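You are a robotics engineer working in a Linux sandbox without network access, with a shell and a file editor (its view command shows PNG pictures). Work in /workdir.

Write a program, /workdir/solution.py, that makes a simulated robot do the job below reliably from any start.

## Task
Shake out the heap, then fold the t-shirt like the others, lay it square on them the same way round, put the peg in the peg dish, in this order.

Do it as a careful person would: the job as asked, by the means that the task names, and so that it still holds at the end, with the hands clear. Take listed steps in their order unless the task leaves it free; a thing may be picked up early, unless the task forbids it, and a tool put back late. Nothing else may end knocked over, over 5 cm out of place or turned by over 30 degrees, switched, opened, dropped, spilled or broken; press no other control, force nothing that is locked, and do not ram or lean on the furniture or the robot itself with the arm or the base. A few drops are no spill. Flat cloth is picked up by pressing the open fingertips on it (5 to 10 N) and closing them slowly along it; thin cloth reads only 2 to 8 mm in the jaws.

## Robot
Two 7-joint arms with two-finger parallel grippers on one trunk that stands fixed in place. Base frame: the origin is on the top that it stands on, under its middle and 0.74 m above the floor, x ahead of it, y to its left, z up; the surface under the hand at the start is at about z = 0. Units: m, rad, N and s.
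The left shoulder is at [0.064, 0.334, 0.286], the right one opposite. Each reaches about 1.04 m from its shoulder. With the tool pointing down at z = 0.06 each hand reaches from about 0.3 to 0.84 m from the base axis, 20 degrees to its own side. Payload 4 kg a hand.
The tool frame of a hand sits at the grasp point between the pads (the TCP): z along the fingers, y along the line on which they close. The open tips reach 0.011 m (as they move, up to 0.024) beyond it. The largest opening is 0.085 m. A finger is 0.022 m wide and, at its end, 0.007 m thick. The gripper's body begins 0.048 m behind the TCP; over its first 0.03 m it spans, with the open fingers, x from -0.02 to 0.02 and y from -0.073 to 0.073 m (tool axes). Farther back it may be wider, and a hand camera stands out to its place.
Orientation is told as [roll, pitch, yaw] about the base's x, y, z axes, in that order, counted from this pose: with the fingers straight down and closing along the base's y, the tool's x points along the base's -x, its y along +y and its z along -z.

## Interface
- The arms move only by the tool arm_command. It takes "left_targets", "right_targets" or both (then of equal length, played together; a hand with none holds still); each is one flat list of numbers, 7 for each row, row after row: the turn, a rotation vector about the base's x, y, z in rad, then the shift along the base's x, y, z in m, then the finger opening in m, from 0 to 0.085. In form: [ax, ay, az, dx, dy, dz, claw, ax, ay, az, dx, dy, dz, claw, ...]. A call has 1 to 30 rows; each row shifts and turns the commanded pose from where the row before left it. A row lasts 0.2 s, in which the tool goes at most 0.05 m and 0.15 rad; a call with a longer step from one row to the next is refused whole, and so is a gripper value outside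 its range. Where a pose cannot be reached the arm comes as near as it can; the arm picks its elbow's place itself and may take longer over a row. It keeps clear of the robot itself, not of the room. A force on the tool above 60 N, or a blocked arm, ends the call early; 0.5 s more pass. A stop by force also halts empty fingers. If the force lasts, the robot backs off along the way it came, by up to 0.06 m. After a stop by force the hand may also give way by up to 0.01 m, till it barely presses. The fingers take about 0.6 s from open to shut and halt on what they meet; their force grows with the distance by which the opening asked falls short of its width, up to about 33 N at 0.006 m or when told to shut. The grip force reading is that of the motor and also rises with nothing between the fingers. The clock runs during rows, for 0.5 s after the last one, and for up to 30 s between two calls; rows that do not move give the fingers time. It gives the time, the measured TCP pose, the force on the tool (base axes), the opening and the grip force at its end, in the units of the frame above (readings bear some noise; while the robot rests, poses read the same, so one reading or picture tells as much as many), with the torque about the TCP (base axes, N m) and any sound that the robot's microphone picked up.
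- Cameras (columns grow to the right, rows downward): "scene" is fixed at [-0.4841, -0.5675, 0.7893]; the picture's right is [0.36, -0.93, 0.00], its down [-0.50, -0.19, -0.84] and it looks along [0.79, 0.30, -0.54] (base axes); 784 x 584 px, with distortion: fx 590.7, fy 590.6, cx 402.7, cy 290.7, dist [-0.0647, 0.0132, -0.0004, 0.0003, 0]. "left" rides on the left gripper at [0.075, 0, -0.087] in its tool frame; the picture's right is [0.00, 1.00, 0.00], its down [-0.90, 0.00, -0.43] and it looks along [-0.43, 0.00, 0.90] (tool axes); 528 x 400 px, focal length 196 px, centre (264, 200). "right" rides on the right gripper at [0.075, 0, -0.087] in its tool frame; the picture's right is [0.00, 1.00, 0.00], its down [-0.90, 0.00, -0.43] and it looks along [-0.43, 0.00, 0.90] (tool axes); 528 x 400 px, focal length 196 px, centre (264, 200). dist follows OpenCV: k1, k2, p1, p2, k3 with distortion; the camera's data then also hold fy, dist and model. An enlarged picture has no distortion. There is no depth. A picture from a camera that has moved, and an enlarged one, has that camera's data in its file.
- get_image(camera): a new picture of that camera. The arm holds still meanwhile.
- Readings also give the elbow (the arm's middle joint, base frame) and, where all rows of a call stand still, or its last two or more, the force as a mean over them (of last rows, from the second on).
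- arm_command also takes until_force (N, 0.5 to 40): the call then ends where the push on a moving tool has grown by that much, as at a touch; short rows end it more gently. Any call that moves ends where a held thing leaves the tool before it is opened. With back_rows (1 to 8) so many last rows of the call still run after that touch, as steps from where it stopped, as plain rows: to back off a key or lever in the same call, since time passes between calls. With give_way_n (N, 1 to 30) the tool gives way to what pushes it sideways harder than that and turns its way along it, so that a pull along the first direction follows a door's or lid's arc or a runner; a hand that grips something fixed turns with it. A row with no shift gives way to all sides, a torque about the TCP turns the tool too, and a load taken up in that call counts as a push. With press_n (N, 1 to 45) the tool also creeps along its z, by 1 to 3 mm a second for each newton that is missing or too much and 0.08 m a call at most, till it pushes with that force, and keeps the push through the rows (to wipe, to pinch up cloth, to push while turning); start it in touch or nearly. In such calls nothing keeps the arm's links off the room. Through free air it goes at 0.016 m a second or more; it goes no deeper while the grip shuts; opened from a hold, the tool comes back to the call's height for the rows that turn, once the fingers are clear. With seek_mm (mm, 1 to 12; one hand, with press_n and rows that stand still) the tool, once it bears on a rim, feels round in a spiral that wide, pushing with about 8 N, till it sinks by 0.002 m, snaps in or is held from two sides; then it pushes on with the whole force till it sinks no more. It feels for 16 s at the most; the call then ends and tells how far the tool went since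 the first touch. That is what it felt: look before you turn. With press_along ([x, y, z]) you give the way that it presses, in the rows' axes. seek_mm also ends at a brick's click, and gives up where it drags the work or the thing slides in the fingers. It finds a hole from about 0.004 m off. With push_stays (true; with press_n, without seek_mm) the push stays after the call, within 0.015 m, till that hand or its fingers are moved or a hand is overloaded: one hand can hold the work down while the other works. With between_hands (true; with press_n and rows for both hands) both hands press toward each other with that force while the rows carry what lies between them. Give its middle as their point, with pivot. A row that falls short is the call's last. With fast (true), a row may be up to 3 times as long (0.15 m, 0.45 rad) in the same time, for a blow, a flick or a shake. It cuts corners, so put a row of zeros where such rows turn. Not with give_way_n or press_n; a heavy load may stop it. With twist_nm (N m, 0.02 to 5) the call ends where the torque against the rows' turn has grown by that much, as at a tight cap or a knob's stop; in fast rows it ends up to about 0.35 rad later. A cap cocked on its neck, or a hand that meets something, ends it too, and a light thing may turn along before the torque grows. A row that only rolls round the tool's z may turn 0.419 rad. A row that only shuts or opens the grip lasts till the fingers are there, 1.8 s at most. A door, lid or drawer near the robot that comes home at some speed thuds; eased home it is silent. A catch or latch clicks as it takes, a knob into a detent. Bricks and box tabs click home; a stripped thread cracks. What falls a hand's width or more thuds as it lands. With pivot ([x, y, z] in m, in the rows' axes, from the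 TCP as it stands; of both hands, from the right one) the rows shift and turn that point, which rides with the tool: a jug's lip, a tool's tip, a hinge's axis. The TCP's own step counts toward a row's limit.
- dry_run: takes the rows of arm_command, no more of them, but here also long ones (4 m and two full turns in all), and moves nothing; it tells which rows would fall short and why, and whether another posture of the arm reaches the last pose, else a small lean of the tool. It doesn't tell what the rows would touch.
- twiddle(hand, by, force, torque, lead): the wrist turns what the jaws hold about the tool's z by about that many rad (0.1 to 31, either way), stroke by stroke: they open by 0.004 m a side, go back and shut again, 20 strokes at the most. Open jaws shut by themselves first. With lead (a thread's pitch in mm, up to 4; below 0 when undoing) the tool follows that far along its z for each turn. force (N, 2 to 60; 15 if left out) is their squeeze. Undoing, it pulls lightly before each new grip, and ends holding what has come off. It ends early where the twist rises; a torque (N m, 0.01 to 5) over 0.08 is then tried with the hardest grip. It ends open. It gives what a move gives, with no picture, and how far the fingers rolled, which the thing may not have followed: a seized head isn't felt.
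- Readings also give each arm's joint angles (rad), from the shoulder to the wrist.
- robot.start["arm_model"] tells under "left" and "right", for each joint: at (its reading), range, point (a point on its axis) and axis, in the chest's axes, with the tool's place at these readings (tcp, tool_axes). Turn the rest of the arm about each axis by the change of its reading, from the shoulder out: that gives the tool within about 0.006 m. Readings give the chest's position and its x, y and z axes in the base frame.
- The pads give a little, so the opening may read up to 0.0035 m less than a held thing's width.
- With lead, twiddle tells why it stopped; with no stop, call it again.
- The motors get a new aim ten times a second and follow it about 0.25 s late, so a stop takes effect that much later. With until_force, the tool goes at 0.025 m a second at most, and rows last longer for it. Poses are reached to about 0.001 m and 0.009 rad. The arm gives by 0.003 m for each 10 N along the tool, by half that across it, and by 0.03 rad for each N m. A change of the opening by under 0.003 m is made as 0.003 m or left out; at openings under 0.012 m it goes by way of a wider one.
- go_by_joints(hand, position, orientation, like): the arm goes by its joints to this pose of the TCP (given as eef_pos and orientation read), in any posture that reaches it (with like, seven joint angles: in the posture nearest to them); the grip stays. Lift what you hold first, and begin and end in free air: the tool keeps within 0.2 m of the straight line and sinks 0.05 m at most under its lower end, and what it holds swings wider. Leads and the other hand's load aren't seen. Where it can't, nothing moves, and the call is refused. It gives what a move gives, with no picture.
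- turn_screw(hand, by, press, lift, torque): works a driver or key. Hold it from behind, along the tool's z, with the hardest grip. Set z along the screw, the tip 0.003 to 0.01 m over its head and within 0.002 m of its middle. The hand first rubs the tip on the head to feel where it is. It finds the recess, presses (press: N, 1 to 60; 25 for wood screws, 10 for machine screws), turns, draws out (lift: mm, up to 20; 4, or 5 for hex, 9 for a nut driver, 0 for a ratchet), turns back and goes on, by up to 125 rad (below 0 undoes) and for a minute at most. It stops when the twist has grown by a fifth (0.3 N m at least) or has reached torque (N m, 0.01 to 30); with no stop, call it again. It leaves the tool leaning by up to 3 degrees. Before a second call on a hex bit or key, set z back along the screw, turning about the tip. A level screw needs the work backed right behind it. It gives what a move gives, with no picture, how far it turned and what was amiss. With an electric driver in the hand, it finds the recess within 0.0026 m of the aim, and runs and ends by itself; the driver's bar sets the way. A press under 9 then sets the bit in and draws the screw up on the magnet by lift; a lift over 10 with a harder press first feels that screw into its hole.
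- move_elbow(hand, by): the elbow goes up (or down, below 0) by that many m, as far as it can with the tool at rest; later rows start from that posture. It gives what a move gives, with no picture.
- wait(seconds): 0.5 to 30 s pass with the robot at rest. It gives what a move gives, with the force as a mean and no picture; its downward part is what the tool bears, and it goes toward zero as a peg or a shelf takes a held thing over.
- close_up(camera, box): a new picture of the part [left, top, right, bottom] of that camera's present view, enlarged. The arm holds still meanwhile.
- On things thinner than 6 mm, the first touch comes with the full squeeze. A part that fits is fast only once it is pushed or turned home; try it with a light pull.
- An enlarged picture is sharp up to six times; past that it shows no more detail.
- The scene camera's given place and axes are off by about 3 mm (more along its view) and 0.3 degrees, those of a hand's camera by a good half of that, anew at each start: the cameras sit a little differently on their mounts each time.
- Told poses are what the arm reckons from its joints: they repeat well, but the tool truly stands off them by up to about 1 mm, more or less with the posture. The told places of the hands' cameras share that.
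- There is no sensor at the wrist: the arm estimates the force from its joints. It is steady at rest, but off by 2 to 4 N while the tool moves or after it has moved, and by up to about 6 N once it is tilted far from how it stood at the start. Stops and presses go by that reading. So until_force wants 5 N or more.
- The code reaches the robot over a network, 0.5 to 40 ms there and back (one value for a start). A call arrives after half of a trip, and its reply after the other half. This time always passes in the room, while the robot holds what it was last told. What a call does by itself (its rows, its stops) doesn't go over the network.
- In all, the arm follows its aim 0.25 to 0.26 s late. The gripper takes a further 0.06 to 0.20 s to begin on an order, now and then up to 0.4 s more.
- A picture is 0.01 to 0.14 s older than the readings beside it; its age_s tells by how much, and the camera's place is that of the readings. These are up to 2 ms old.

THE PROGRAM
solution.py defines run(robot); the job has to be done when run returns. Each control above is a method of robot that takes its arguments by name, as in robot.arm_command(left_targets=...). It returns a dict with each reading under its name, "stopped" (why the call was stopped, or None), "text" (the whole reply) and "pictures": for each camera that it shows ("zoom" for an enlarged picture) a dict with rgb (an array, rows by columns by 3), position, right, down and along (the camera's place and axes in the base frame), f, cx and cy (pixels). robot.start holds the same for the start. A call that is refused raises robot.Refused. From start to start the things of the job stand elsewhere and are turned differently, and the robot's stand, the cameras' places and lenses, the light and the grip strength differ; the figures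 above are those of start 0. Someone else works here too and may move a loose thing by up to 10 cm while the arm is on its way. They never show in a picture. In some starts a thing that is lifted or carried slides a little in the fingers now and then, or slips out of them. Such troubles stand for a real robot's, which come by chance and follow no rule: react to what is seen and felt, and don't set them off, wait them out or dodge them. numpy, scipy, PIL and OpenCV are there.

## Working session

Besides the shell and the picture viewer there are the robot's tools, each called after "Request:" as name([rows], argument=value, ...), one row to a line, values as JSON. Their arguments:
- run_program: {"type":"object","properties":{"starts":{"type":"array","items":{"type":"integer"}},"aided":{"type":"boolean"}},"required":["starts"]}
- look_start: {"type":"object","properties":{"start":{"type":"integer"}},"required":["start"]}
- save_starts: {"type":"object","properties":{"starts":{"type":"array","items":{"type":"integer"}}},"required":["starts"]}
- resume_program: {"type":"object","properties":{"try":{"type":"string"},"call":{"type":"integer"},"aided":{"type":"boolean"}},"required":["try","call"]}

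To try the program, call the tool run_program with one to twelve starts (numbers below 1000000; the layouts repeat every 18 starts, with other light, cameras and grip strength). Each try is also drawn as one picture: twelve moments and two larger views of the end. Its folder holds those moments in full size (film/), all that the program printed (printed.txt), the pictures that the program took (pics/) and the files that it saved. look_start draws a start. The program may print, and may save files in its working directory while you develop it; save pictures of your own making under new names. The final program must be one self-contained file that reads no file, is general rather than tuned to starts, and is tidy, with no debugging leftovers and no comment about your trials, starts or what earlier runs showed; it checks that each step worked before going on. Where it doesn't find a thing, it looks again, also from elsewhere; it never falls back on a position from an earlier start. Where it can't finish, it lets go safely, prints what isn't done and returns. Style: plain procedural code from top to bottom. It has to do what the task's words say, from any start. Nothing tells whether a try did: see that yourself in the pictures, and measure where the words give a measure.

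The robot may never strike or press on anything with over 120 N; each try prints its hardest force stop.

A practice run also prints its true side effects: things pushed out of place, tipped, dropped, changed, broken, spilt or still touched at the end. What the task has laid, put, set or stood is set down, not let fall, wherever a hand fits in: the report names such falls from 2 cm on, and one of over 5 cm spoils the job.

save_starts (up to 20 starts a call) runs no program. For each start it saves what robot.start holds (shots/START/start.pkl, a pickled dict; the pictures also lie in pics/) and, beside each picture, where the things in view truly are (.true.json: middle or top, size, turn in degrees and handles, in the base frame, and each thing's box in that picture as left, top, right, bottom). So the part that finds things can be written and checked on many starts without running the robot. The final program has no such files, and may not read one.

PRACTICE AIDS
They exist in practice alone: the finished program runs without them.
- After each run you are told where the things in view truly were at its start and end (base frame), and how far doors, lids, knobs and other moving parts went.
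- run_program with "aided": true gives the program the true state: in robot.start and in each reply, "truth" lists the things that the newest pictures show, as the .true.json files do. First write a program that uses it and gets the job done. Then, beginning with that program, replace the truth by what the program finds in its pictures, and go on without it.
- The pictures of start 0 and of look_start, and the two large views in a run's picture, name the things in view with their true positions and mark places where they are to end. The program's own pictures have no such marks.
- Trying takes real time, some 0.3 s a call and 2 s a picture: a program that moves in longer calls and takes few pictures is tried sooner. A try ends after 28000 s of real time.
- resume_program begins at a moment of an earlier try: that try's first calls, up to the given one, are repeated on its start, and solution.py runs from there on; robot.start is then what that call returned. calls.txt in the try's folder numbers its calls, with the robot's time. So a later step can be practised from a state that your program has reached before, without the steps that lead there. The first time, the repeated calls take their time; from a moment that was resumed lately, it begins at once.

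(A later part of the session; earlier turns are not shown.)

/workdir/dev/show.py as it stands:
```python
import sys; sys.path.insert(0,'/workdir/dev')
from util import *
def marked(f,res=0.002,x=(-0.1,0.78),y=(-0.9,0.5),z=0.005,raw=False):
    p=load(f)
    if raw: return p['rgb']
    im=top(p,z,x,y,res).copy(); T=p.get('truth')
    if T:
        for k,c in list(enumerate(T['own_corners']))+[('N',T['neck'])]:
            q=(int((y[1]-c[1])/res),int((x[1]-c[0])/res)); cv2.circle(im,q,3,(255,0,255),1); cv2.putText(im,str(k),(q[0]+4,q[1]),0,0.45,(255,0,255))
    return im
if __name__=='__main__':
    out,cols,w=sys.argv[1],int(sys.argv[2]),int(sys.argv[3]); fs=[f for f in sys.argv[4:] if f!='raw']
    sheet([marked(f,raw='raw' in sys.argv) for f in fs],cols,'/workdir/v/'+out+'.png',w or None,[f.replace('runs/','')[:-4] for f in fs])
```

```bash
cd /workdir; cat src/f_job.py dev/hook.py dev/main2.py dev/x.sh dev/looks.py dev/story.py dev/util.py
```

```text
# ---------------------------------------------------------------- the job

FLAW, PEG_GRIP = 0.035, 0.028


def look():
    """A picture of the shirt on the table and the shirt's patch in its plan."""
    picture = overview()
    cloth = points_of(shirt_mask(picture))
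    if len(cloth) < 1000:
        raise Setback('the shirt is not in sight')
    picture = enlarge('right', picture, cloth)
    return picture, shirt_mask(picture)


def advance():
    """Look at the shirt and do the next thing that it needs. Once it is folded, returns its axis, length and logo."""
    picture, mask = look()
    border, cloth = outline_of(mask), points_of(mask)
    area = len(cloth) * CELL ** 2
    collar = find_collar(border)
    log('SEE area', round(area, 3), 'collar', collar)
    if collar and collar[1][1] < -0.8:
        logo = find_logo(picture, 0.022, mask)
        axis, length, flaw = folded_shape(border, collar)
        log('SEE logo', logo is not None and on_shirt(axis, logo), 'shape', axis, length, flaw)
        if logo is not None and flaw < FLAW and abs(length - FOLDED_LENGTH) < FLAW:
            return axis, length, on_shirt(axis, logo)
        if logo is not None and flaw < FLAW and abs(length - SHIRT_LENGTH) < FLAW:
            log('SEE band', [edges_at(axis, border, a) for a in (0.07, 0.2, 0.35, 0.5, 0.63)], on_shirt(axis, collar[0]))
            return fold_in_half(axis, length, border)
        corner, shoulder = find_hem_corner(border, collar), shoulder_spot(border, collar, -SHOULDER_LINE)
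        log('SEE corner', corner and on_shirt(collar, border[corner]), 'shoulder', shoulder)
        if shoulder is None and flaw < 0.08:
            shoulder = shoulder_spot(border, collar, -0.1)
        if corner is not None and shoulder is not None:
            hem = square_hem(border, collar, corner) if flaw > 0.08 else None
            log('SEE hem', hem, 'neck', neckline_depth(picture, collar, -1))
            if hem is None:
                near = cloth[np.linalg.norm(cloth - border[corner], axis=1) < 0.06]
                tip = end_of(near, unit(collar[1] - across(collar[1])), 0.035)
                return lay_open(tip, shoulder, SHIRT_LENGTH - 0.09, flaw > 0.08)
            if logo is not None or neckline_depth(picture, collar, -1) > 0.01:
                return fold_sides(shoulder, hem)
            return lay_open(hem, shoulder, np.linalg.norm(hem - shoulder), False)
    loose = find_loose_corner(border, cloth)
    log('SEE loose', loose)
    if loose and area > 0.16 and loose[1][1] < 0:
        corner, way = loose
        shoulder = end_of(cloth, [0.5, 1])
        hem = corner + (BODY_HALF - FOLDED_HALF) * way + INSET * across(way)
        return lay_open(shoulder, hem, np.clip(np.linalg.norm(shoulder - hem) - 0.01, 0.5, 0.6), True)
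    if area < 0.06:
        take_heap()
        return draw_out('right', 0.58)
    tips = list(border[corners_of(border, 15, 1.0)]) or list(border)
    tip = loose[0] if loose else max(tips, key=lambda point: np.linalg.norm(point - cloth.mean(0)) - point[1] / 4)
    tip = end_of(cloth[np.linalg.norm(cloth - tip, axis=1) < 0.06], unit(tip - cloth.mean(0)))
    hand = 'left' if tip[1] > work_middle() + 0.1 and not loose else 'right'
    pinch({hand: (tip, jaw_yaw(hand, tip, across(tip - SHOULDER[hand][:2])))})
    return draw_out(hand, 0.78)


def put_down():
    """Lay whatever the hands still hold on the table and open them."""
    holding = [hand for hand in HANDS if holds(hand) and state[hand][2] > 0.12]
    if len(holding) == 2:
        span = np.linalg.norm(state['left'][:2] - state['right'][:2])
        y = work_middle() + min(span / 2, 0.28)
        play(carry(span, [(0.3, y, 0.45), (0.5, y, 0.05)], 0.35))
    elif holding:
        hand, free = holding[0], OTHER[holding[0]]
        points = [to([0.33, work_middle()], z=0.55), to([0.48, work_middle()], z=0.07, firm=STEADY)]
        move(**{hand: points, free: [rising(free), parked(free)]})
    let_go(*HANDS)


def view_tray(ahead=0.0):
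    """Look down on the tray, or on what stands ahead of it, with the right hand's camera."""
    wall, edge = state['corner']
    view = to([wall - 0.62 + ahead, edge - 1.08, 0.42], yaw=np.pi, lean=(0.1, 0), grip=OPEN, firm=AIMED)
    move(left=[rising('left'), parked('left')], right=[rising('right'), view], speed=0.7)
    return photograph('right')


def square_on_pile(pile, pile_length, length, logo):
    """Draw the shirt back to its place, which rolls its collar out; tells whether it lies square on the pile."""
    front = (pile_length - length) / 2
    for attempt in range(4):
        picture = view_tray()
        mask = stack_mask(picture, PILE_TOP + 0.01)
        seen = find_logo(picture, PILE_TOP + 0.022, mask)
        enlarge('right', picture, points_of(mask))
        if seen is None:
            return False
        off = on_shirt(pile, seen) - logo - [front, 0]
        down, sideways = on_shirt(pile, outline_of(mask)).T
        beyond = max(np.abs(sideways).max() - FOLDED_HALF, down.max() - pile_length, -down.min())
        log('SEE placed', off, 'extent', down.min(), down.max() - pile_length, sideways.min(), sideways.max())
        if np.abs(off).max() < 0.014 and beyond < 0.025:
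            return True
        if np.abs(sideways).max() > FOLDED_HALF + 0.07 or np.abs(off).max() < 0.008:
            return False
        if abs(off[0]) > abs(off[1]):
            spot = np.array([front + (length - 0.015 if off[0] < 0 else 0.04) + off[0], off[1]])
            if off[0] < 0:
                spot[1] = edges_at(pile, outline_of(mask), spot[0] - 0.03).sum()
            shift = np.array([-off[0] - 0.005 * np.sign(-off[0]), -spot[1]])
        else:
            spot, shift = off + [pile_length / 2, (0.02 - FOLDED_HALF) * np.sign(off[1])], -off
        log('SEE drag', spot, shift)
        drag_on_pile(on_table(pile, spot), on_table(pile, shift) - pile[0])
    return False


def take_off_pile():
    """Bring a shirt that lies badly on the pile back to the table."""
    cloth = points_of(stack_mask(view_tray(), PILE_TOP))
    if len(cloth) < 1000:
        raise Setback('the pile is not in sight')
    pinch({'right': (cloth.mean(0), 2.2)}, 0.07, PILE_TOP)
    move(right=[to(z=0.3), to(cloth.mean(0) + [0.1, 0], z=0.65)], speed=0.3)
    put_down()


def stack_shirt():
    """One step toward the folded shirt on the pile; tells whether it is there."""
    if not advance():
        return False
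    pile, pile_length = find_pile(view_tray())
    log('PILE', pile, pile_length)
    folded = advance()
    if not folded:
        return False
    lift_folded(folded[0])
    lay_on_pile(pile)
    if square_on_pile(pile, pile_length, *folded[1:]):
        return True
    raise Stop()
    take_off_pile()


def put_peg_away():
    """Take the peg across its width and set it down along the middle of the dish; tells whether it lies there."""
    peg, dish = find_peg_and_dish(view_tray(0.26))
    if peg is None or dish is None:
        raise Setback('the peg or its dish is not in sight')
    if lies_in(peg, dish):
        return True
    yaw = jaw_yaw('right', peg[0], across(peg[1]))
    for attempt in range(4):
        move(right=[to(peg[0], z=0.12, yaw=yaw, grip=0.05, firm=AIMED)])
        aimed, (peg, _) = peg[0], find_peg_and_dish(photograph('right'))
        if peg is None:
            raise Setback('the peg is not in sight')
        yaw = jaw_yaw('right', peg[0], across(peg[1]), yaw)
        if np.linalg.norm(peg[0] - aimed) < 0.02:
            break
    paths = route(right=[to(peg[0], z=0.07, yaw=yaw, firm=FIXED), to(z=PEG_GRIP, firm=FIXED)], speed=[0.3, 0.15])
    play(extend(paths, np.zeros((5, 3)), [0.05, 0.02, 0, 0, 0]))
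    yaw = jaw_yaw('right', dish[0], across(dish[1]))
    move(right=[to(z=0.12, firm=AIMED), to(dish[0], yaw=yaw, firm=AIMED)], speed=0.3)
    log('SEE peg', peg, 'dish', dish, state['reply']['right_grip_width'])
    if state['reply']['right_grip_width'] < 0.007:
        raise Setback('the peg is not in the jaws')
    dish = find_peg_and_dish(photograph('right'))[1]
    paths = route(right=[to(dish[0], z=0.07, firm=FIXED), to(z=PEG_GRIP + 0.005, firm=FIXED)], speed=[0.3, 0.1])
    play(extend(paths, np.outer([0, 0, 0, 0, 0.03, 0.05], [0, 0, 1]), [0, 0.03, 0.03, 0.03, 0.03, 0.03]))
# ---- development harness
import time, pickle, os, re, sys, traceback
np.set_printoptions(precision=3, suppress=True, linewidth=220)
DEV = dict(n=0, t0=time.time(), cpu=time.process_time())
START = int(re.findall(r'start(\d+)', os.getcwd())[0]) if re.findall(r'start(\d+)', os.getcwd()) else -1
def log(*a):
    with open('log.txt', 'a') as f: f.write(' '.join(str(x) for x in a) + '\n')
def where():
    return '>'.join(f.name for f in traceback.extract_stack() if (f.name in globals() or f.name == 'call') and f.name not in ('where', 'run', 'main', 'play', 'move'))
class Spy:
    def __init__(self, robot): self.robot = robot; self.start = robot.start; self.Refused = robot.Refused
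    def __getattr__(self, name):
        def call(**kw):
            cpu = time.process_time() - DEV['cpu']
            r = getattr(self.robot, name)(**kw); DEV['n'] += 1; n = DEV['n']
            head = f"#{n} [{time.time()-DEV['t0']:.0f}s t={r.get('t', 0):.1f} cpu={cpu:.2f}] {name} {where()[:-5]}"
            T = next((t for t in r.get('truth') or [] if isinstance(t, dict) and 'lies_open' in t), None)
            if name in ('get_image', 'close_up'):
                log(head, *(['\n     T', {k: v for k, v in T.items() if k not in ('box', 'name', 'corners')}] if T else []))
                p = r['pictures']['zoom' if name == 'close_up' else kw['camera']]
                pickle.dump(dict(p, truth=T, corner=state['corner'], poses={h: state[h].copy() for h in HANDS}), open(f"p{n:03d}_{('x>x>'+where()).split('>')[-3]}_{kw['camera']}{'z' if name == 'close_up' else ''}.pkl", 'wb'))
            elif 'left_eef_pos' in r:
                hs = [h for h in HANDS if h + '_targets' in kw or kw.get('hand') == h]
                rows = len(kw.get(hs[0] + '_targets', [])) // 7 if hs else 0
                log(head, f"rows={rows} stop={r['stopped']}", *[f"\n     {h[0]} {np.array(r[h+'_eef_pos'])} o={state[h][3:6].round(2)} F={r[h+'_wrist_force']} w={r[h+'_grip_width']} f={r[h+'_finger_force']} q={np.round(r[h+'_joint angles'], 2)}" for h in hs])
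                for k, v in r.items():
                    if k not in ('stopped', 'text', 't', 'truth', 'pictures') and not k.startswith(('left_', 'right_', 'chest')) and 'allow a turn' not in k: log('     !!', k, v)
            pickle.dump({k: v for k, v in state.items() if k not in ('robot', 'reply')}, open(f's{n:03d}.st', 'wb'))
            DEV['cpu'] = time.process_time()
            if name == 'arm_command' and DEV.get('snap') and re.search(DEV['snap'], where()):
                DEV['n'] += 1; p = self.robot.get_image(camera='scene')['pictures']['scene']
                cv2.imwrite(f"q{n:03d}_{where().split('>')[-2]}.jpg", p['rgb'][..., ::-1])
                pickle.dump({k: v for k, v in state.items() if k not in ('robot', 'reply')}, open(f's{n+1:03d}.st', 'wb'))
            return r
        return call
def restore(robot, folder, n):
    state.update(pickle.load(open(f'/workdir/runs/{folder}/s{n:03d}.st', 'rb')), robot=robot); DEV['n'] = n
    r = robot.start if 'left_joint angles' in robot.start else robot.wait(seconds=0.5)
    take_reading(r)
print = log
def run(robot):
    try: main(Spy(robot))
    except Exception: log('EXC', traceback.format_exc())
class Stop(Exception): pass
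def main(robot):
    begin(robot)
    for step in range(12):
        try:
            if stack_shirt(): log('STACKED'); break
        except Stop: log('NOT SQUARE'); break
        except (Setback, robot.Refused) as e:
            log('SETBACK', e)
            put_down()
        if state['reply']['t'] > 215: look(); return
    for k in range(3):
        try:
            if put_peg_away(): log('PEG DONE'); break
        except Setback as e: log('SETBACK', e)
#!/bin/bash
cd /workdir; ./mk.sh src/a_motion.py src/b_vision.py src/c_unfold.py src/d_fold.py src/f_job.py dev/hook.py dev/$1.py; echo "VAR = ${2:-0}" >> solution.py
import sys; sys.path.insert(0,'/workdir/dev')
from show import *
rows=[]
for d in [d for a in sys.argv[2:] for d in sorted(glob.glob('/workdir/runs/'+a))]:
    fs=sorted(glob.glob(d+'/p*look_rightz.pkl'))[1:]
    ims=[]
    for f in fs:
        p=load(f); w,e=p['corner']; x=(w-0.66,w); y=(e-1.02,e); res=0.0034
        im=top(p,0.005,x,y,res,grid=False)[:194,:299].copy(); T=p.get('truth')
        if T:
            for k,c in zip('HHSSN',list(T['own_corners'])+[T['neck']]):
                q=(int((y[1]-c[1])/res),int((x[1]-c[0])/res)); cv2.putText(im,k,(q[0]-3,q[1]+3),0,0.35,(255,60,255))
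        cv2.putText(im,d.split('start')[1]+' #'+f.split('/p')[-1][:3],(2,188),0,0.45,(255,255,0)); ims.append(im)
    rows+=ims+[np.zeros((194,299,3),'u1')]*(-len(ims)%5)
sheet(rows,5,'/workdir/v/'+sys.argv[1]+'.png')
import sys,re,glob
for d in sorted(glob.glob('/workdir/runs/'+sys.argv[1]+'*')):
    out=[];last=None
    for l in open(d+'/log.txt'):
        m=re.match(r'#(\d+) \[(\d+)s t=([\d.]+).*?\] (\w+) (\S*)',l)
        if m:
            n,rt=m[1],m[2]
            if m[4]=='close_up': out.append(f'[{n}]'); last=None
            elif m[4]=='arm_command':
                w=[x for x in m[5].split('>') if x not in('stack_shirt','advance','look','overview','call','')]
                k=(w[1] if w[0]=='draw_out' and len(w)>1 else w[0]) if w else None
                if k=='take_lowest_tip' and len(w)>2 and 'pinch' in w: k='tip'
                elif k in('take_lowest_tip','let_go'): last=None; k=None
                if k and k!=last: out.append(k)
                last=k; t=m[3]
        elif re.match('SETBACK|EXC|STACKED|NOT SQ|PEG DONE',l): out.append('<'+l.strip()[:110].replace('SETBACK ','')+'>')
    print(d[-11:],f't={t} real={rt}',' '.join(out))
import pickle, numpy as np, cv2, json, glob, os
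from PIL import Image
def load(f):
    if f.endswith('.pkl'): return pickle.load(open(f,'rb'))
    d=json.load(open(f[:-4]+'.json')); d={k:(np.array(v) if isinstance(v,list) else v) for k,v in d.items()}
    d['rgb']=np.array(Image.open(f).convert('RGB')); return d
def proj(p,P):
    d=np.asarray(P,float)-p['position']; z=d@p['along']; x=d@p['right']/z; y=d@p['down']/z
    if 'dist' in p:
        k1,k2,p1,p2,k3=p['dist']; r=x*x+y*y; s=1+k1*r+k2*r*r+k3*r**3
        x,y=x*s+2*p1*x*y+p2*(r+2*x*x),y*s+p1*(r+2*y*y)+2*p2*x*y
    u=p['f']*x+p['cx']; v=p.get('fy',p['f'])*y+p['cy']
    return np.where(z>0,u,-1e4),np.where(z>0,v,-1e4)
def ray(p,u,v):
    x=(u-p['cx'])/p['f']; y=(v-p['cy'])/p.get('fy',p['f'])
    if 'dist' in p:
        x,y=cv2.undistortPoints(np.array([[[x,y]]],float),np.eye(3),np.array(p['dist'],float))[0,0]
    return p['along']+x*p['right']+y*p['down']
def onz(p,u,v,z=0):
    r=ray(p,u,v); return p['position']+r*(z-p['position'][2])/r[2]
def tri(obs):
    A=np.zeros((3,3));b=np.zeros(3)
    for p,u,v in obs:
        r=ray(p,u,v);r/=np.linalg.norm(r);M=np.eye(3)-np.outer(r,r);A+=M;b+=M@p['position']
    return np.linalg.solve(A,b)
def top(p,z=0,x=(-0.25,0.8),y=(-0.95,0.6),res=0.002,grid=True):
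    X,Y=np.meshgrid(np.arange(x[1],x[0],-res),np.arange(y[1],y[0],-res),indexing='ij')
    u,v=proj(p,np.stack([X,Y,np.full_like(X,z)],-1))
    im=cv2.remap(p['rgb'],(u-0.5).astype('f4'),(v-0.5).astype('f4'),cv2.INTER_LINEAR)
    if grid:
        for gx in np.arange(np.ceil(x[0]*10)/10,x[1],0.1):
            r=int(round((x[1]-gx)/res)); im[r:r+1,::3]=(255,255,0); cv2.putText(im,f'{gx:.1f}',(0,r),0,0.35,(255,0,0))
        for gy in np.arange(np.ceil(y[0]*10)/10,y[1],0.1):
            c=int(round((y[1]-gy)/res)); im[::3,c:c+1]=(255,255,0); cv2.putText(im,f'{gy:.1f}',(c,10),0,0.35,(255,0,0))
    return im
def sheet(ims,cols,name,w=None,labels=None):
    ims=[np.array(Image.open(i).convert('RGB')) if isinstance(i,str) else i for i in ims]
    if w: ims=[cv2.resize(i,(w,int(i.shape[0]*w/i.shape[1])),interpolation=cv2.INTER_AREA) for i in ims]
    W=max(i.shape[1] for i in ims);H=max(i.shape[0] for i in ims)
    out=np.zeros((H*((len(ims)+cols-1)//cols),W*cols,3),'u1')
    for k,i in enumerate(ims):
        out[k//cols*H:k//cols*H+i.shape[0],k%cols*W:k%cols*W+i.shape[1]]=i
        if labels: cv2.putText(out,str(labels[k]),(k%cols*W+4,k//cols*H+16),0,0.5,(255,255,0),1)
    Image.fromarray(out).save(name)
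```

```bash
cd /workdir; python dev/story.py 026; python dev/looks.py a "026_start3*" "026_start40" "026_start42"; python dev/looks.py b "026_start43" "026_start44" "026_start45" "026_start46" "026_start47" "026_start48" "026_start49" "026_start50"; ls runs
```

```text
026_start36 t=261.2 real=3967 begin [4] take_heap tip tip lay_out [24] lay_open [32] pinch tip lay_out [45] lay_open [53] pinch tip lay_out [66] lay_open [74] pinch tip lay_out [87]
026_start38 t=245.2 real=3968 begin [4] take_heap tip tip lay_out [24] lay_open [32] pinch tip lay_out [45] pinch tip lay_out [58] lay_open [66] pinch tip lay_out [79]
026_start39 t=204.0 real=2386 begin [4] take_heap tip tip lay_out [24] pinch tip lay_out [37] pinch <a hand fell short> put_down [42] pinch <a hand fell short> put_down [47] pinch <the right hand has no cloth> put_down [53] pinch <a hand fell short> put_down [58] pinch <a hand fell short> put_down [63] pinch <a hand fell short> put_down [68] pinch <a hand fell short> put_down [73] pinch <a hand fell short> put_down [78] pinch <a hand fell short> put_down [83] pinch <a hand fell short> put_down put_peg_away <the peg is not in the jaws> <PEG DONE>
026_start40 t=229.3 real=3900 begin [4] take_heap tip tip lay_out [24] lay_open [32] pinch tip lay_out [45] pinch tip lay_out [58] pinch tip lay_out [71] lay_open [79]
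026_start43 t=222.3 real=3746 begin [4] take_heap tip tip lay_out [24] lay_open [32] pinch <the right hand has no cloth> put_down [39] pinch tip lay_out [52] lay_open [60] pinch tip lay_out <stopped in row 14 (right hand): the force on the tool passed its limit at 60 N (the readings are from > put_down [73]
026_start44 t=241.5 real=4033 begin [4] take_heap tip tip lay_out [24] pinch tip lay_out [37] lay_open [45] pinch tip lay_out [58] pinch tip tip lay_out [77]
026_start45 t=226.6 real=3703 begin [5] take_heap tip tip lay_out [26] pinch tip lay_out [40] pinch tip lay_out [54] pinch tip lay_out [68] pinch tip lay_out [82]
026_start46 t=219.9 real=3697 begin [4] take_heap tip tip lay_out [24] pinch tip lay_out <stopped in row 10 (right hand): the held thing left the tool; the commanded pose is now the measured o> put_down [38] pinch tip lay_out [51] pinch tip lay_out [66] pinch tip lay_out [80]
026_start47 t=239.0 real=3661 begin [4] take_heap tip tip lay_out [24] lay_open [32] pinch tip lay_out [45] lay_open [53] pinch <stopped in row 3 (left hand): the force on the tool passed its limit at 71 N (the readings are from af> put_down [58] pinch <stopped in row 4 (left hand): the force on the tool passed its limit at 75 N (the readings are from af> put_down [63] pinch tip lay_out [77] pinch tip lay_out [90]
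026_start48 t=219.4 real=3483 begin [5] take_heap tip tip lay_out [26] pinch tip lay_out [39] lay_open [48] pinch tip lay_out [62] pinch tip lay_out [76]
026_start49 t=241.2 real=3925 begin [4] take_heap tip tip lay_out [24] pinch tip lay_out [37] lay_open [45] pinch tip lay_out [58] lay_open [66] pinch tip lay_out [80] lay_open [88]
026_start50 t=155.5 real=2029 begin [5] take_heap tip tip lay_out [26] pinch tip lay_out [40] <the left arm has no clear way> put_down [44] <the left arm has no clear way> put_down [48] <the left arm has no clear way> put_down [52] <the left arm has no clear way> put_down [56] <the left arm has no clear way> put_down [60] <the left arm has no clear way> put_down [64] <the left arm has no clear way> put_down [68] <the left arm has no clear way> put_down [72] <the left arm has no clear way> put_down [76] <the left arm has no clear way> put_down put_peg_away <PEG DONE>
002_start6
003_start6
004_start0
004_start1
004_start12
004_start6
005_start1
005_start19
005_start24
005_start37
005_start42
005_start6
006_start12
006_start30
006_start6
007_start6
008_start0
008_start1
008_start4
008_start9
009_start10
009_start12
009_start3
009_start6
010_start20
010_start23
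010_start25
010_start27
011_start23
012_start23
013_start12
013_start6
014_start23
015_start23
016_start23
017_start23
018_start23
019_start23
020_start23
021_start23
022_start23
023_start23
024_start23
025_start23
026_start36
026_start38
026_start39
026_start40
026_start43
026_start44
026_start45
026_start46
026_start47
026_start48
026_start49
026_start50
```

View /workdir/v/a.png

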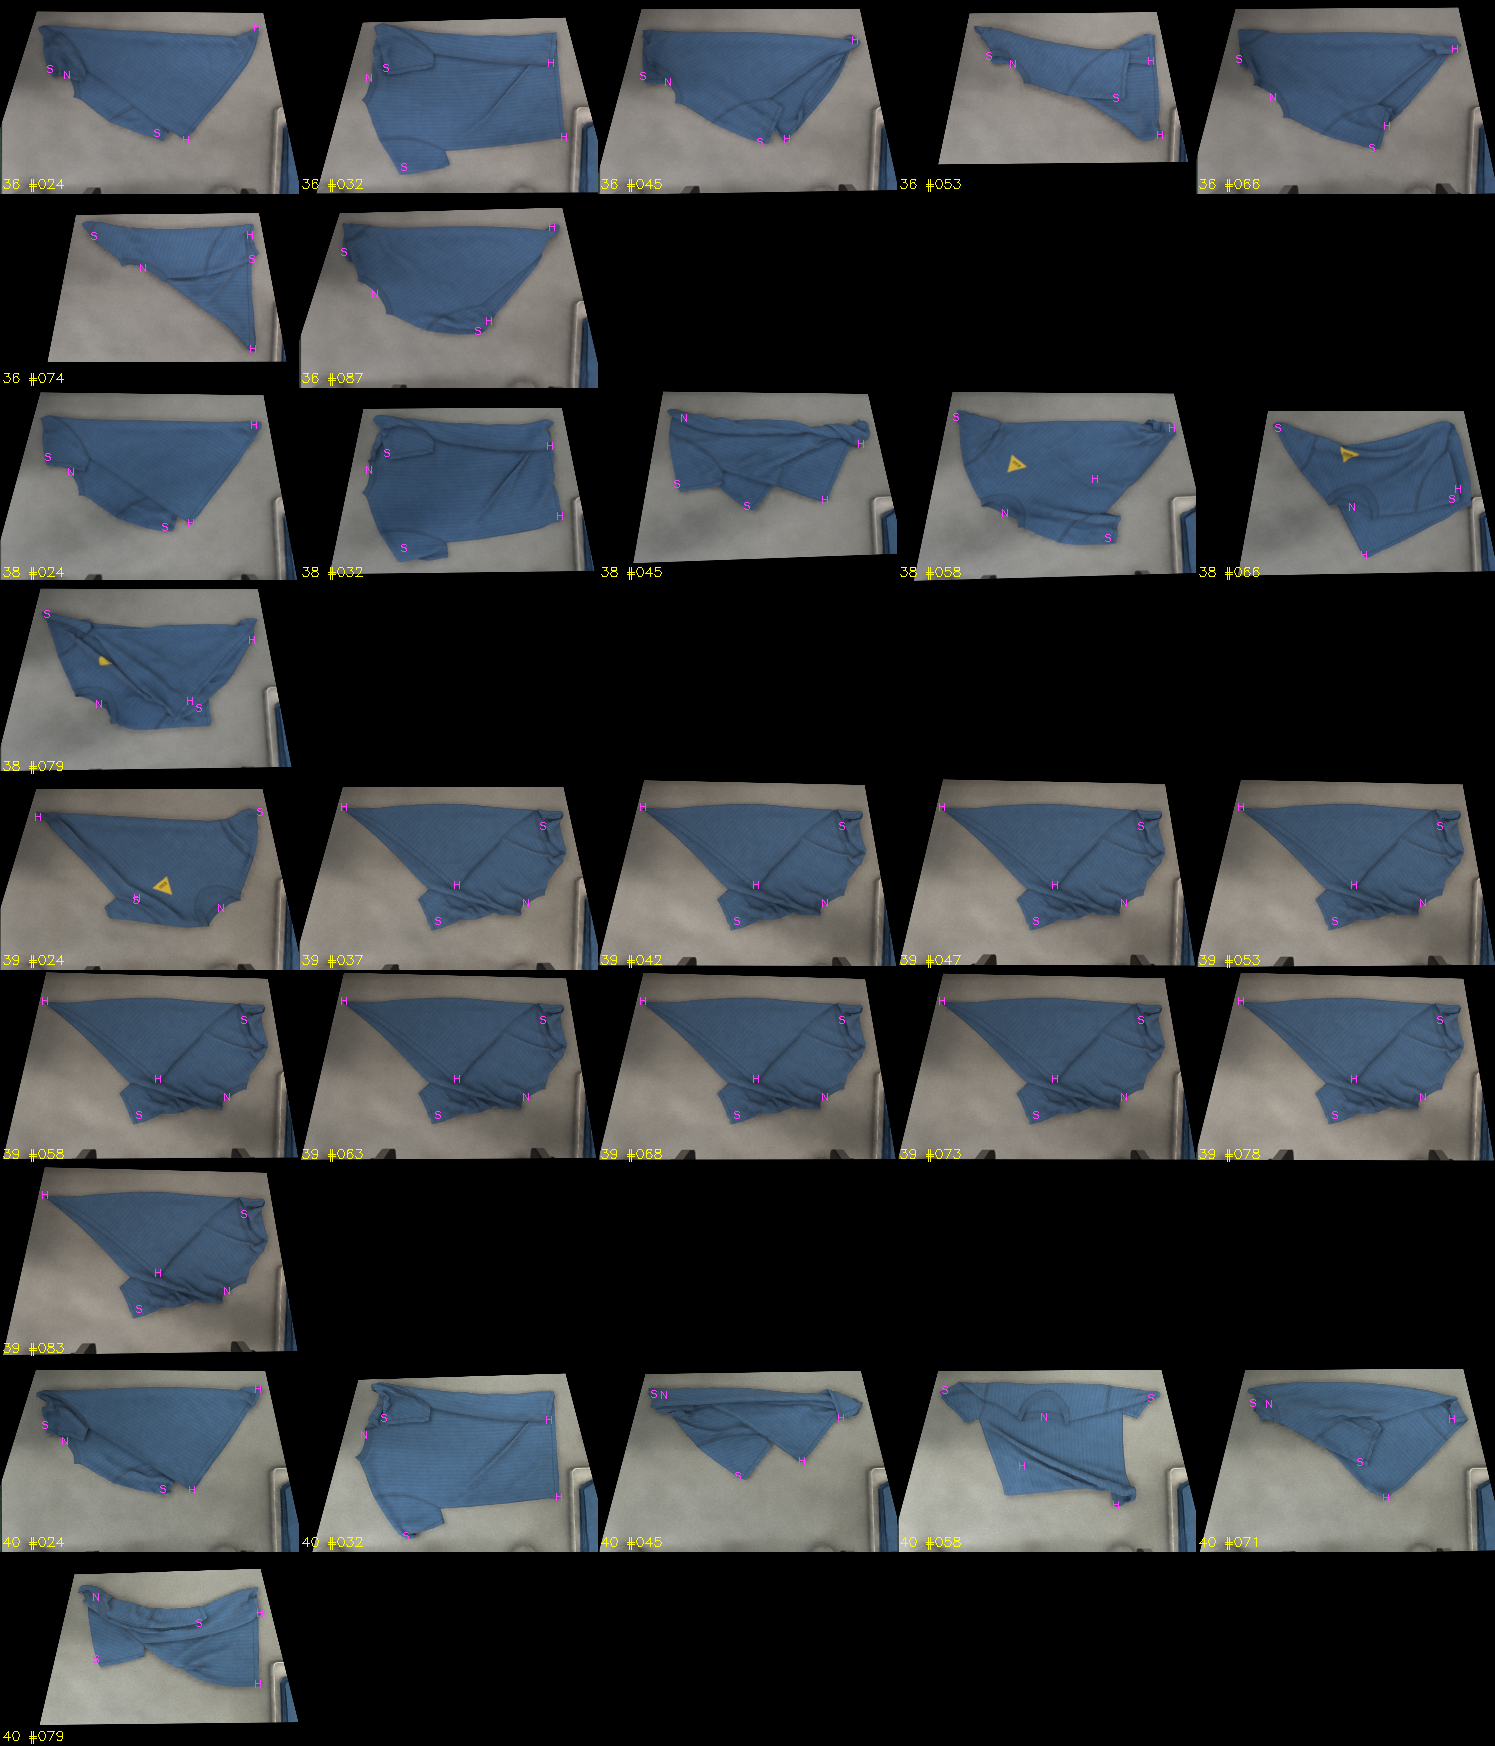

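View /workdir/v/b.png

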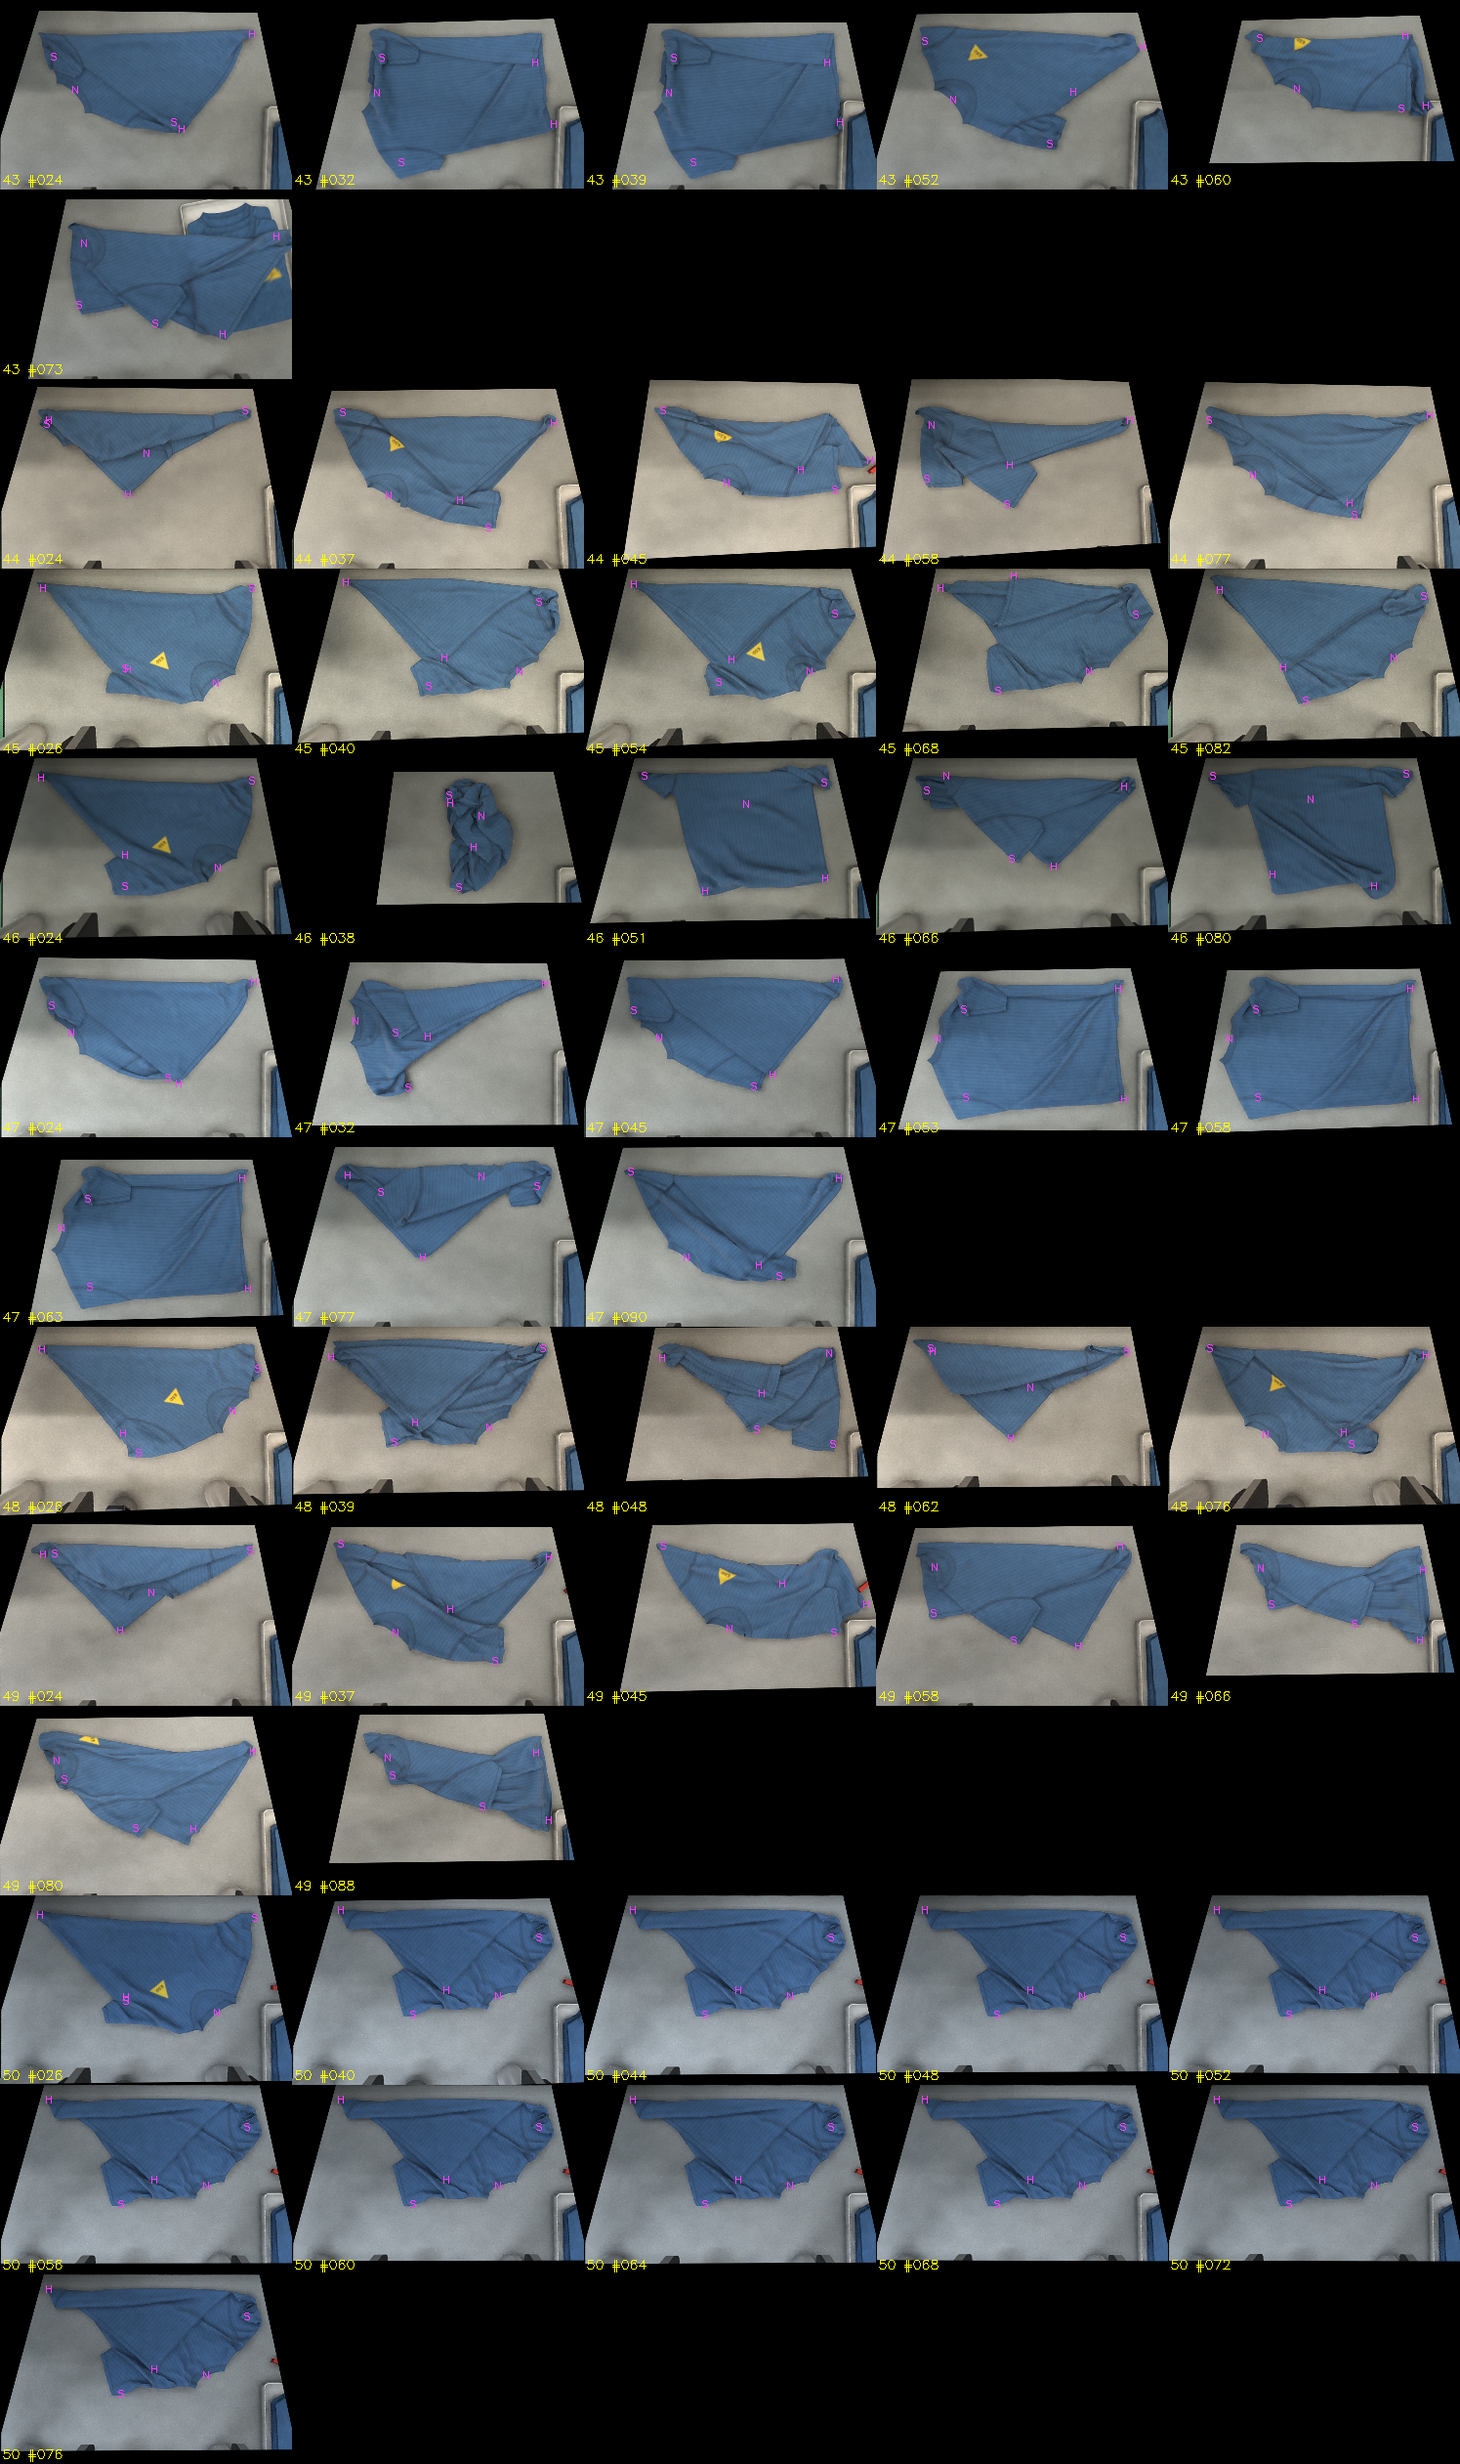

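```bash
cd /workdir; cat dev/t4.py dev/lg.sh mk.sh dev/m3.sh; sed -n '/^#60 /,/^#71 /p' runs/026_start43/log.txt | cut -c1-230; grep -n "61 N\|limit" runs/026_start49/*.txt | cut -c1-300 | head
```

```text
import sys; sys.path.insert(0,'/workdir/dev'); from util import *
exec(''.join(open('/workdir/src/'+f).read() for f in ('a_motion.py','b_vision.py','c_unfold.py','d_fold.py','f_job.py')))
np.set_printoptions(precision=3,suppress=True,linewidth=200)
V='-v' in sys.argv
def log(*a):
    if V: print('    ',*a)
for name in 'fold_in_half lay_open fold_sides take_heap draw_out pinch'.split():
    globals()[name]=(lambda name: lambda *a: print('  ->',name,*[np.round(x,3) if isinstance(x,float) else x for x in a if len(str(x))<90]))(name)
for f in [a for a in sys.argv[1:] if a!='-v']:
    p=load(f); state['corner']=p['corner']; print(f[5:-4],end='\n' if V else '')
    look=lambda: (p,shirt_mask(p))
    r=advance()
    if r: print('  -> folded',r)
#!/bin/bash
# compact log
grep -v "^     T " $1/log.txt | sed 's/ arm_command//; s/ stop=None//; s/ cpu=[0-9.]*//; s/F=\[[^]]*, \([^],]*\)\]/Fz=\1/' | awk '/^     [lr] /{printf "%s",$0; next}{printf "\n%s",$0}' | sed 's/  */ /g; s/\[ /[/g; s/ \]/]/g' | grep -E "${2:-.}"
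#!/bin/bash
cat "$@" > /workdir/solution.py
for n in $1; do python dev/m3.py $n $2; echo == $n; grep -A20 EXC /tmp/mock/log.txt; grep -E "KNOT|BAD|!! ok|^#.*arm_command" /tmp/mock/log.txt | sed "s/'err': 0.0, //g; s/\[[0-9]*s t=.*arm_command//; s/stop=None//; s/[{}':]//g" | awk '/!!/{printf "%s",$0; next}{printf "\n%s",$0}' | sed 's/  */ /g' | grep -E "${3:-.}" | cut -c1-170; done
#60 [3105s t=0.0 cpu=0.02] close_up stack_shirt>advance>look>enlarge 
     T {'centre': [0.511, -0.195, 0.013], 'top_z': 0.047, 'own_corners': [[0.366, -0.467, 0.032], [0.611, -0.394, 0.018], [0.601, 0.112, 0.001], [0.358, -0.382, 0.012]], 'lies_open': 0.38, 'neck': [0.426, -0.017, 0.002]}
SEE area 0.131 collar (array([ 0.405, -0.007]), array([ 0.84 , -0.542]))
SEE loose None
#61 [3130s t=179.6 cpu=0.06] arm_command stack_shirt>advance>pinch rows=10 stop=None 
     r [ 0.368 -0.468  0.026] o=[-0.13  0.06  2.73] F=[-0.7, -1.9, 16.0] w=0.0637 f=5.3 q=[ 2.36 -0.7   2.7   2.09  0.54  0.62 -0.48]
#62 [3268s t=187.3 cpu=0.00] arm_command stack_shirt>advance>pinch rows=9 stop=None 
     r [ 0.369 -0.466  0.029] o=[-0.14  0.04  2.72] F=[2.9, 0.6, 5.5] w=0.0133 f=25.6 q=[ 2.34 -0.7   2.68  2.09  0.54  0.62 -0.46]
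#63 [3439s t=200.3 cpu=0.11] arm_command stack_shirt>advance>draw_out>take_lowest_tip rows=20 stop=None 
     l [0.19  0.064 0.381] o=[-0.31  0.29  2.  ] F=[-0.3, -0.5, -1.0] w=0.0853 f=0.0 q=[ 1.19  0.25  0.25  1.43 -0.14  1.89  0.19] 
     r [ 0.469 -0.02   0.877] o=[1.07 0.78 3.5 ] F=[-1.1, 1.8, 3.2] w=0.0031 f=25.6 q=[ 2.56 -0.03  1.88  0.67  0.05  1.13 -0.29]
#64 [3485s t=203.6 cpu=0.07] arm_command stack_shirt>advance>draw_out>take_lowest_tip rows=12 stop=None 
     l [ 0.382 -0.004  0.359] o=[ 0.02 -0.03  2.33] F=[0.6, 0.8, -1.4] w=0.0853 f=0.0 q=[ 1.06  0.34  0.39  1.29 -0.14  1.5   0.12] 
     r [ 0.359 -0.421  0.365] o=[-0.06 -0.07  3.48] F=[1.0, 1.6, 0.2] w=0.0031 f=26.1 q=[ 2.3  -0.02  2.56  1.66  0.1   1.51  0.59]
#65 [3486s t=0.0 cpu=0.00] get_image stack_shirt>advance>draw_out>take_lowest_tip>photograph 
     T {'centre': [0.421, -0.208, 0.06], 'top_z': 0.371, 'own_corners': [[0.35, -0.426, 0.357], [0.392, -0.295, 0.049], [0.546, -0.03, 0.001], [0.353, -0.243, 0.001]], 'lies_open': 0.26, 'neck': [0.467, 0.017, 0.005]}
#66 [3520s t=206.2 cpu=0.04] arm_command stack_shirt>advance>draw_out>take_lowest_tip>pinch rows=10 stop=None 
     l [0.504 0.039 0.021] o=[0.06 0.21 1.3 ] F=[1.2, 0.1, 0.1] w=0.0603 f=0.1 q=[ 0.62  0.92 -0.14  1.44  0.39  0.92  0.87]
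#67 [3562s t=209.1 cpu=0.00] arm_command stack_shirt>advance>draw_out>take_lowest_tip>pinch rows=9 stop=None 
     l [0.504 0.039 0.028] o=[0.06 0.21 1.31] F=[-0.2, -0.6, -2.2] w=0.0031 f=26.3 q=[ 0.61  0.91 -0.14  1.44  0.39  0.94  0.88]
#68 [3623s t=212.9 cpu=0.07] arm_command stack_shirt>advance>draw_out>lay_out rows=15 stop=None 
     l [0.23  0.134 0.47 ] o=[ 0.25 -0.03  1.43] F=[0.5, -2.3, -3.2] w=0.0029 f=25.5 q=[ 0.66 -0.24 -0.3   1.56  0.12  1.64  0.78] 
     r [ 0.231 -0.556  0.469] o=[-0.44 -0.52  3.96] F=[1.4, 2.2, -3.0] w=0.0031 f=25.9 q=[2.05 0.06 2.44 1.6  0.62 1.78 1.28]
#69 [3703s t=216.4 cpu=0.17] arm_command stack_shirt>advance>draw_out>lay_out rows=15 stop=stopped in row 14 (right hand): the force on the tool passed its limit at 60 N (the readings are from after the stop); the commanded pose i
     l [0.564 0.174 0.055] o=[0.22 0.7  1.57] F=[0.0, 0.9, -2.8] w=0.0029 f=26.0 q=[0.65 0.94 0.17 1.36 0.38 1.09 0.84] 
     r [ 0.574 -0.52   0.082] o=[-0.09 -0.02  4.71] F=[1.8, 1.6, 5.5] w=0.0031 f=25.8 q=[ 2.44 -0.9   2.54  1.37  0.52  1.09  1.56]
     !! stops so far 1, the hardest at 60 N
     !! stopped in row 14 (right hand) the force on the tool passed its limit at 60 N (the readings are from after the stop); the commanded pose is now the measured one
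SETBACK stopped in row 14 (right hand): the force on the tool passed its limit at 60 N (the readings are from after the stop); the commanded pose is now the measured one
#70 [3739s t=218.8 cpu=0.00] arm_command put_down>let_go rows=6 stop=None 
     l [0.561 0.147 0.105] o=[0.07 0.51 1.55] F=[0.8, 1.3, -2.5] w=0.0504 f=0.1 q=[0.68 0.88 0.16 1.3  0.36 1.21 0.86] 
     r [ 0.575 -0.522  0.13 ] o=[-0.06  0.02  4.69] F=[-0.2, 1.7, -0.4] w=0.0504 f=0.0 q=[ 2.43 -0.84  2.52  1.31  0.48  1.2   1.6 ]
     !! stops so far 1, the hardest at 60 N
#71 [3744s t=222.3 cpu=0.06] arm_command look>overview rows=6 stop=None 
runs/026_start49/log.txt:182:#68 [3247s t=183.7 cpu=0.00] arm_command stack_shirt>advance>pinch rows=9 stop=stopped in row 2 (right hand): the force on the tool passed its limit at 61 N (the readings are from after the stop); the commanded pose is now the measured one 
runs/026_start49/log.txt:184:     !! stops so far 1, the hardest at 61 N
runs/026_start49/log.txt:185:     !! stopped in row 2 (right hand) the force on the tool passed its limit at 61 N (the readings are from after the stop); the commanded pose is now the measured one
runs/026_start49/log.txt:188:     !! stops so far 1, the hardest at 61 N
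runs/026_start49/log.txt:192:     !! stops so far 1, the hardest at 61 N
runs/026_start49/log.txt:196:     !! stops so far 1, the hardest at 61 N
runs/026_start49/log.txt:201:     !! stops so far 1, the hardest at 61 N
runs/026_start49/log.txt:204:     !! stops so far 1, the hardest at 61 N
runs/026_start49/log.txt:208:     !! stops so far 1, the hardest at 61 N
runs/026_start49/log.txt:212:     !! stops so far 1, the hardest at 61 N
```

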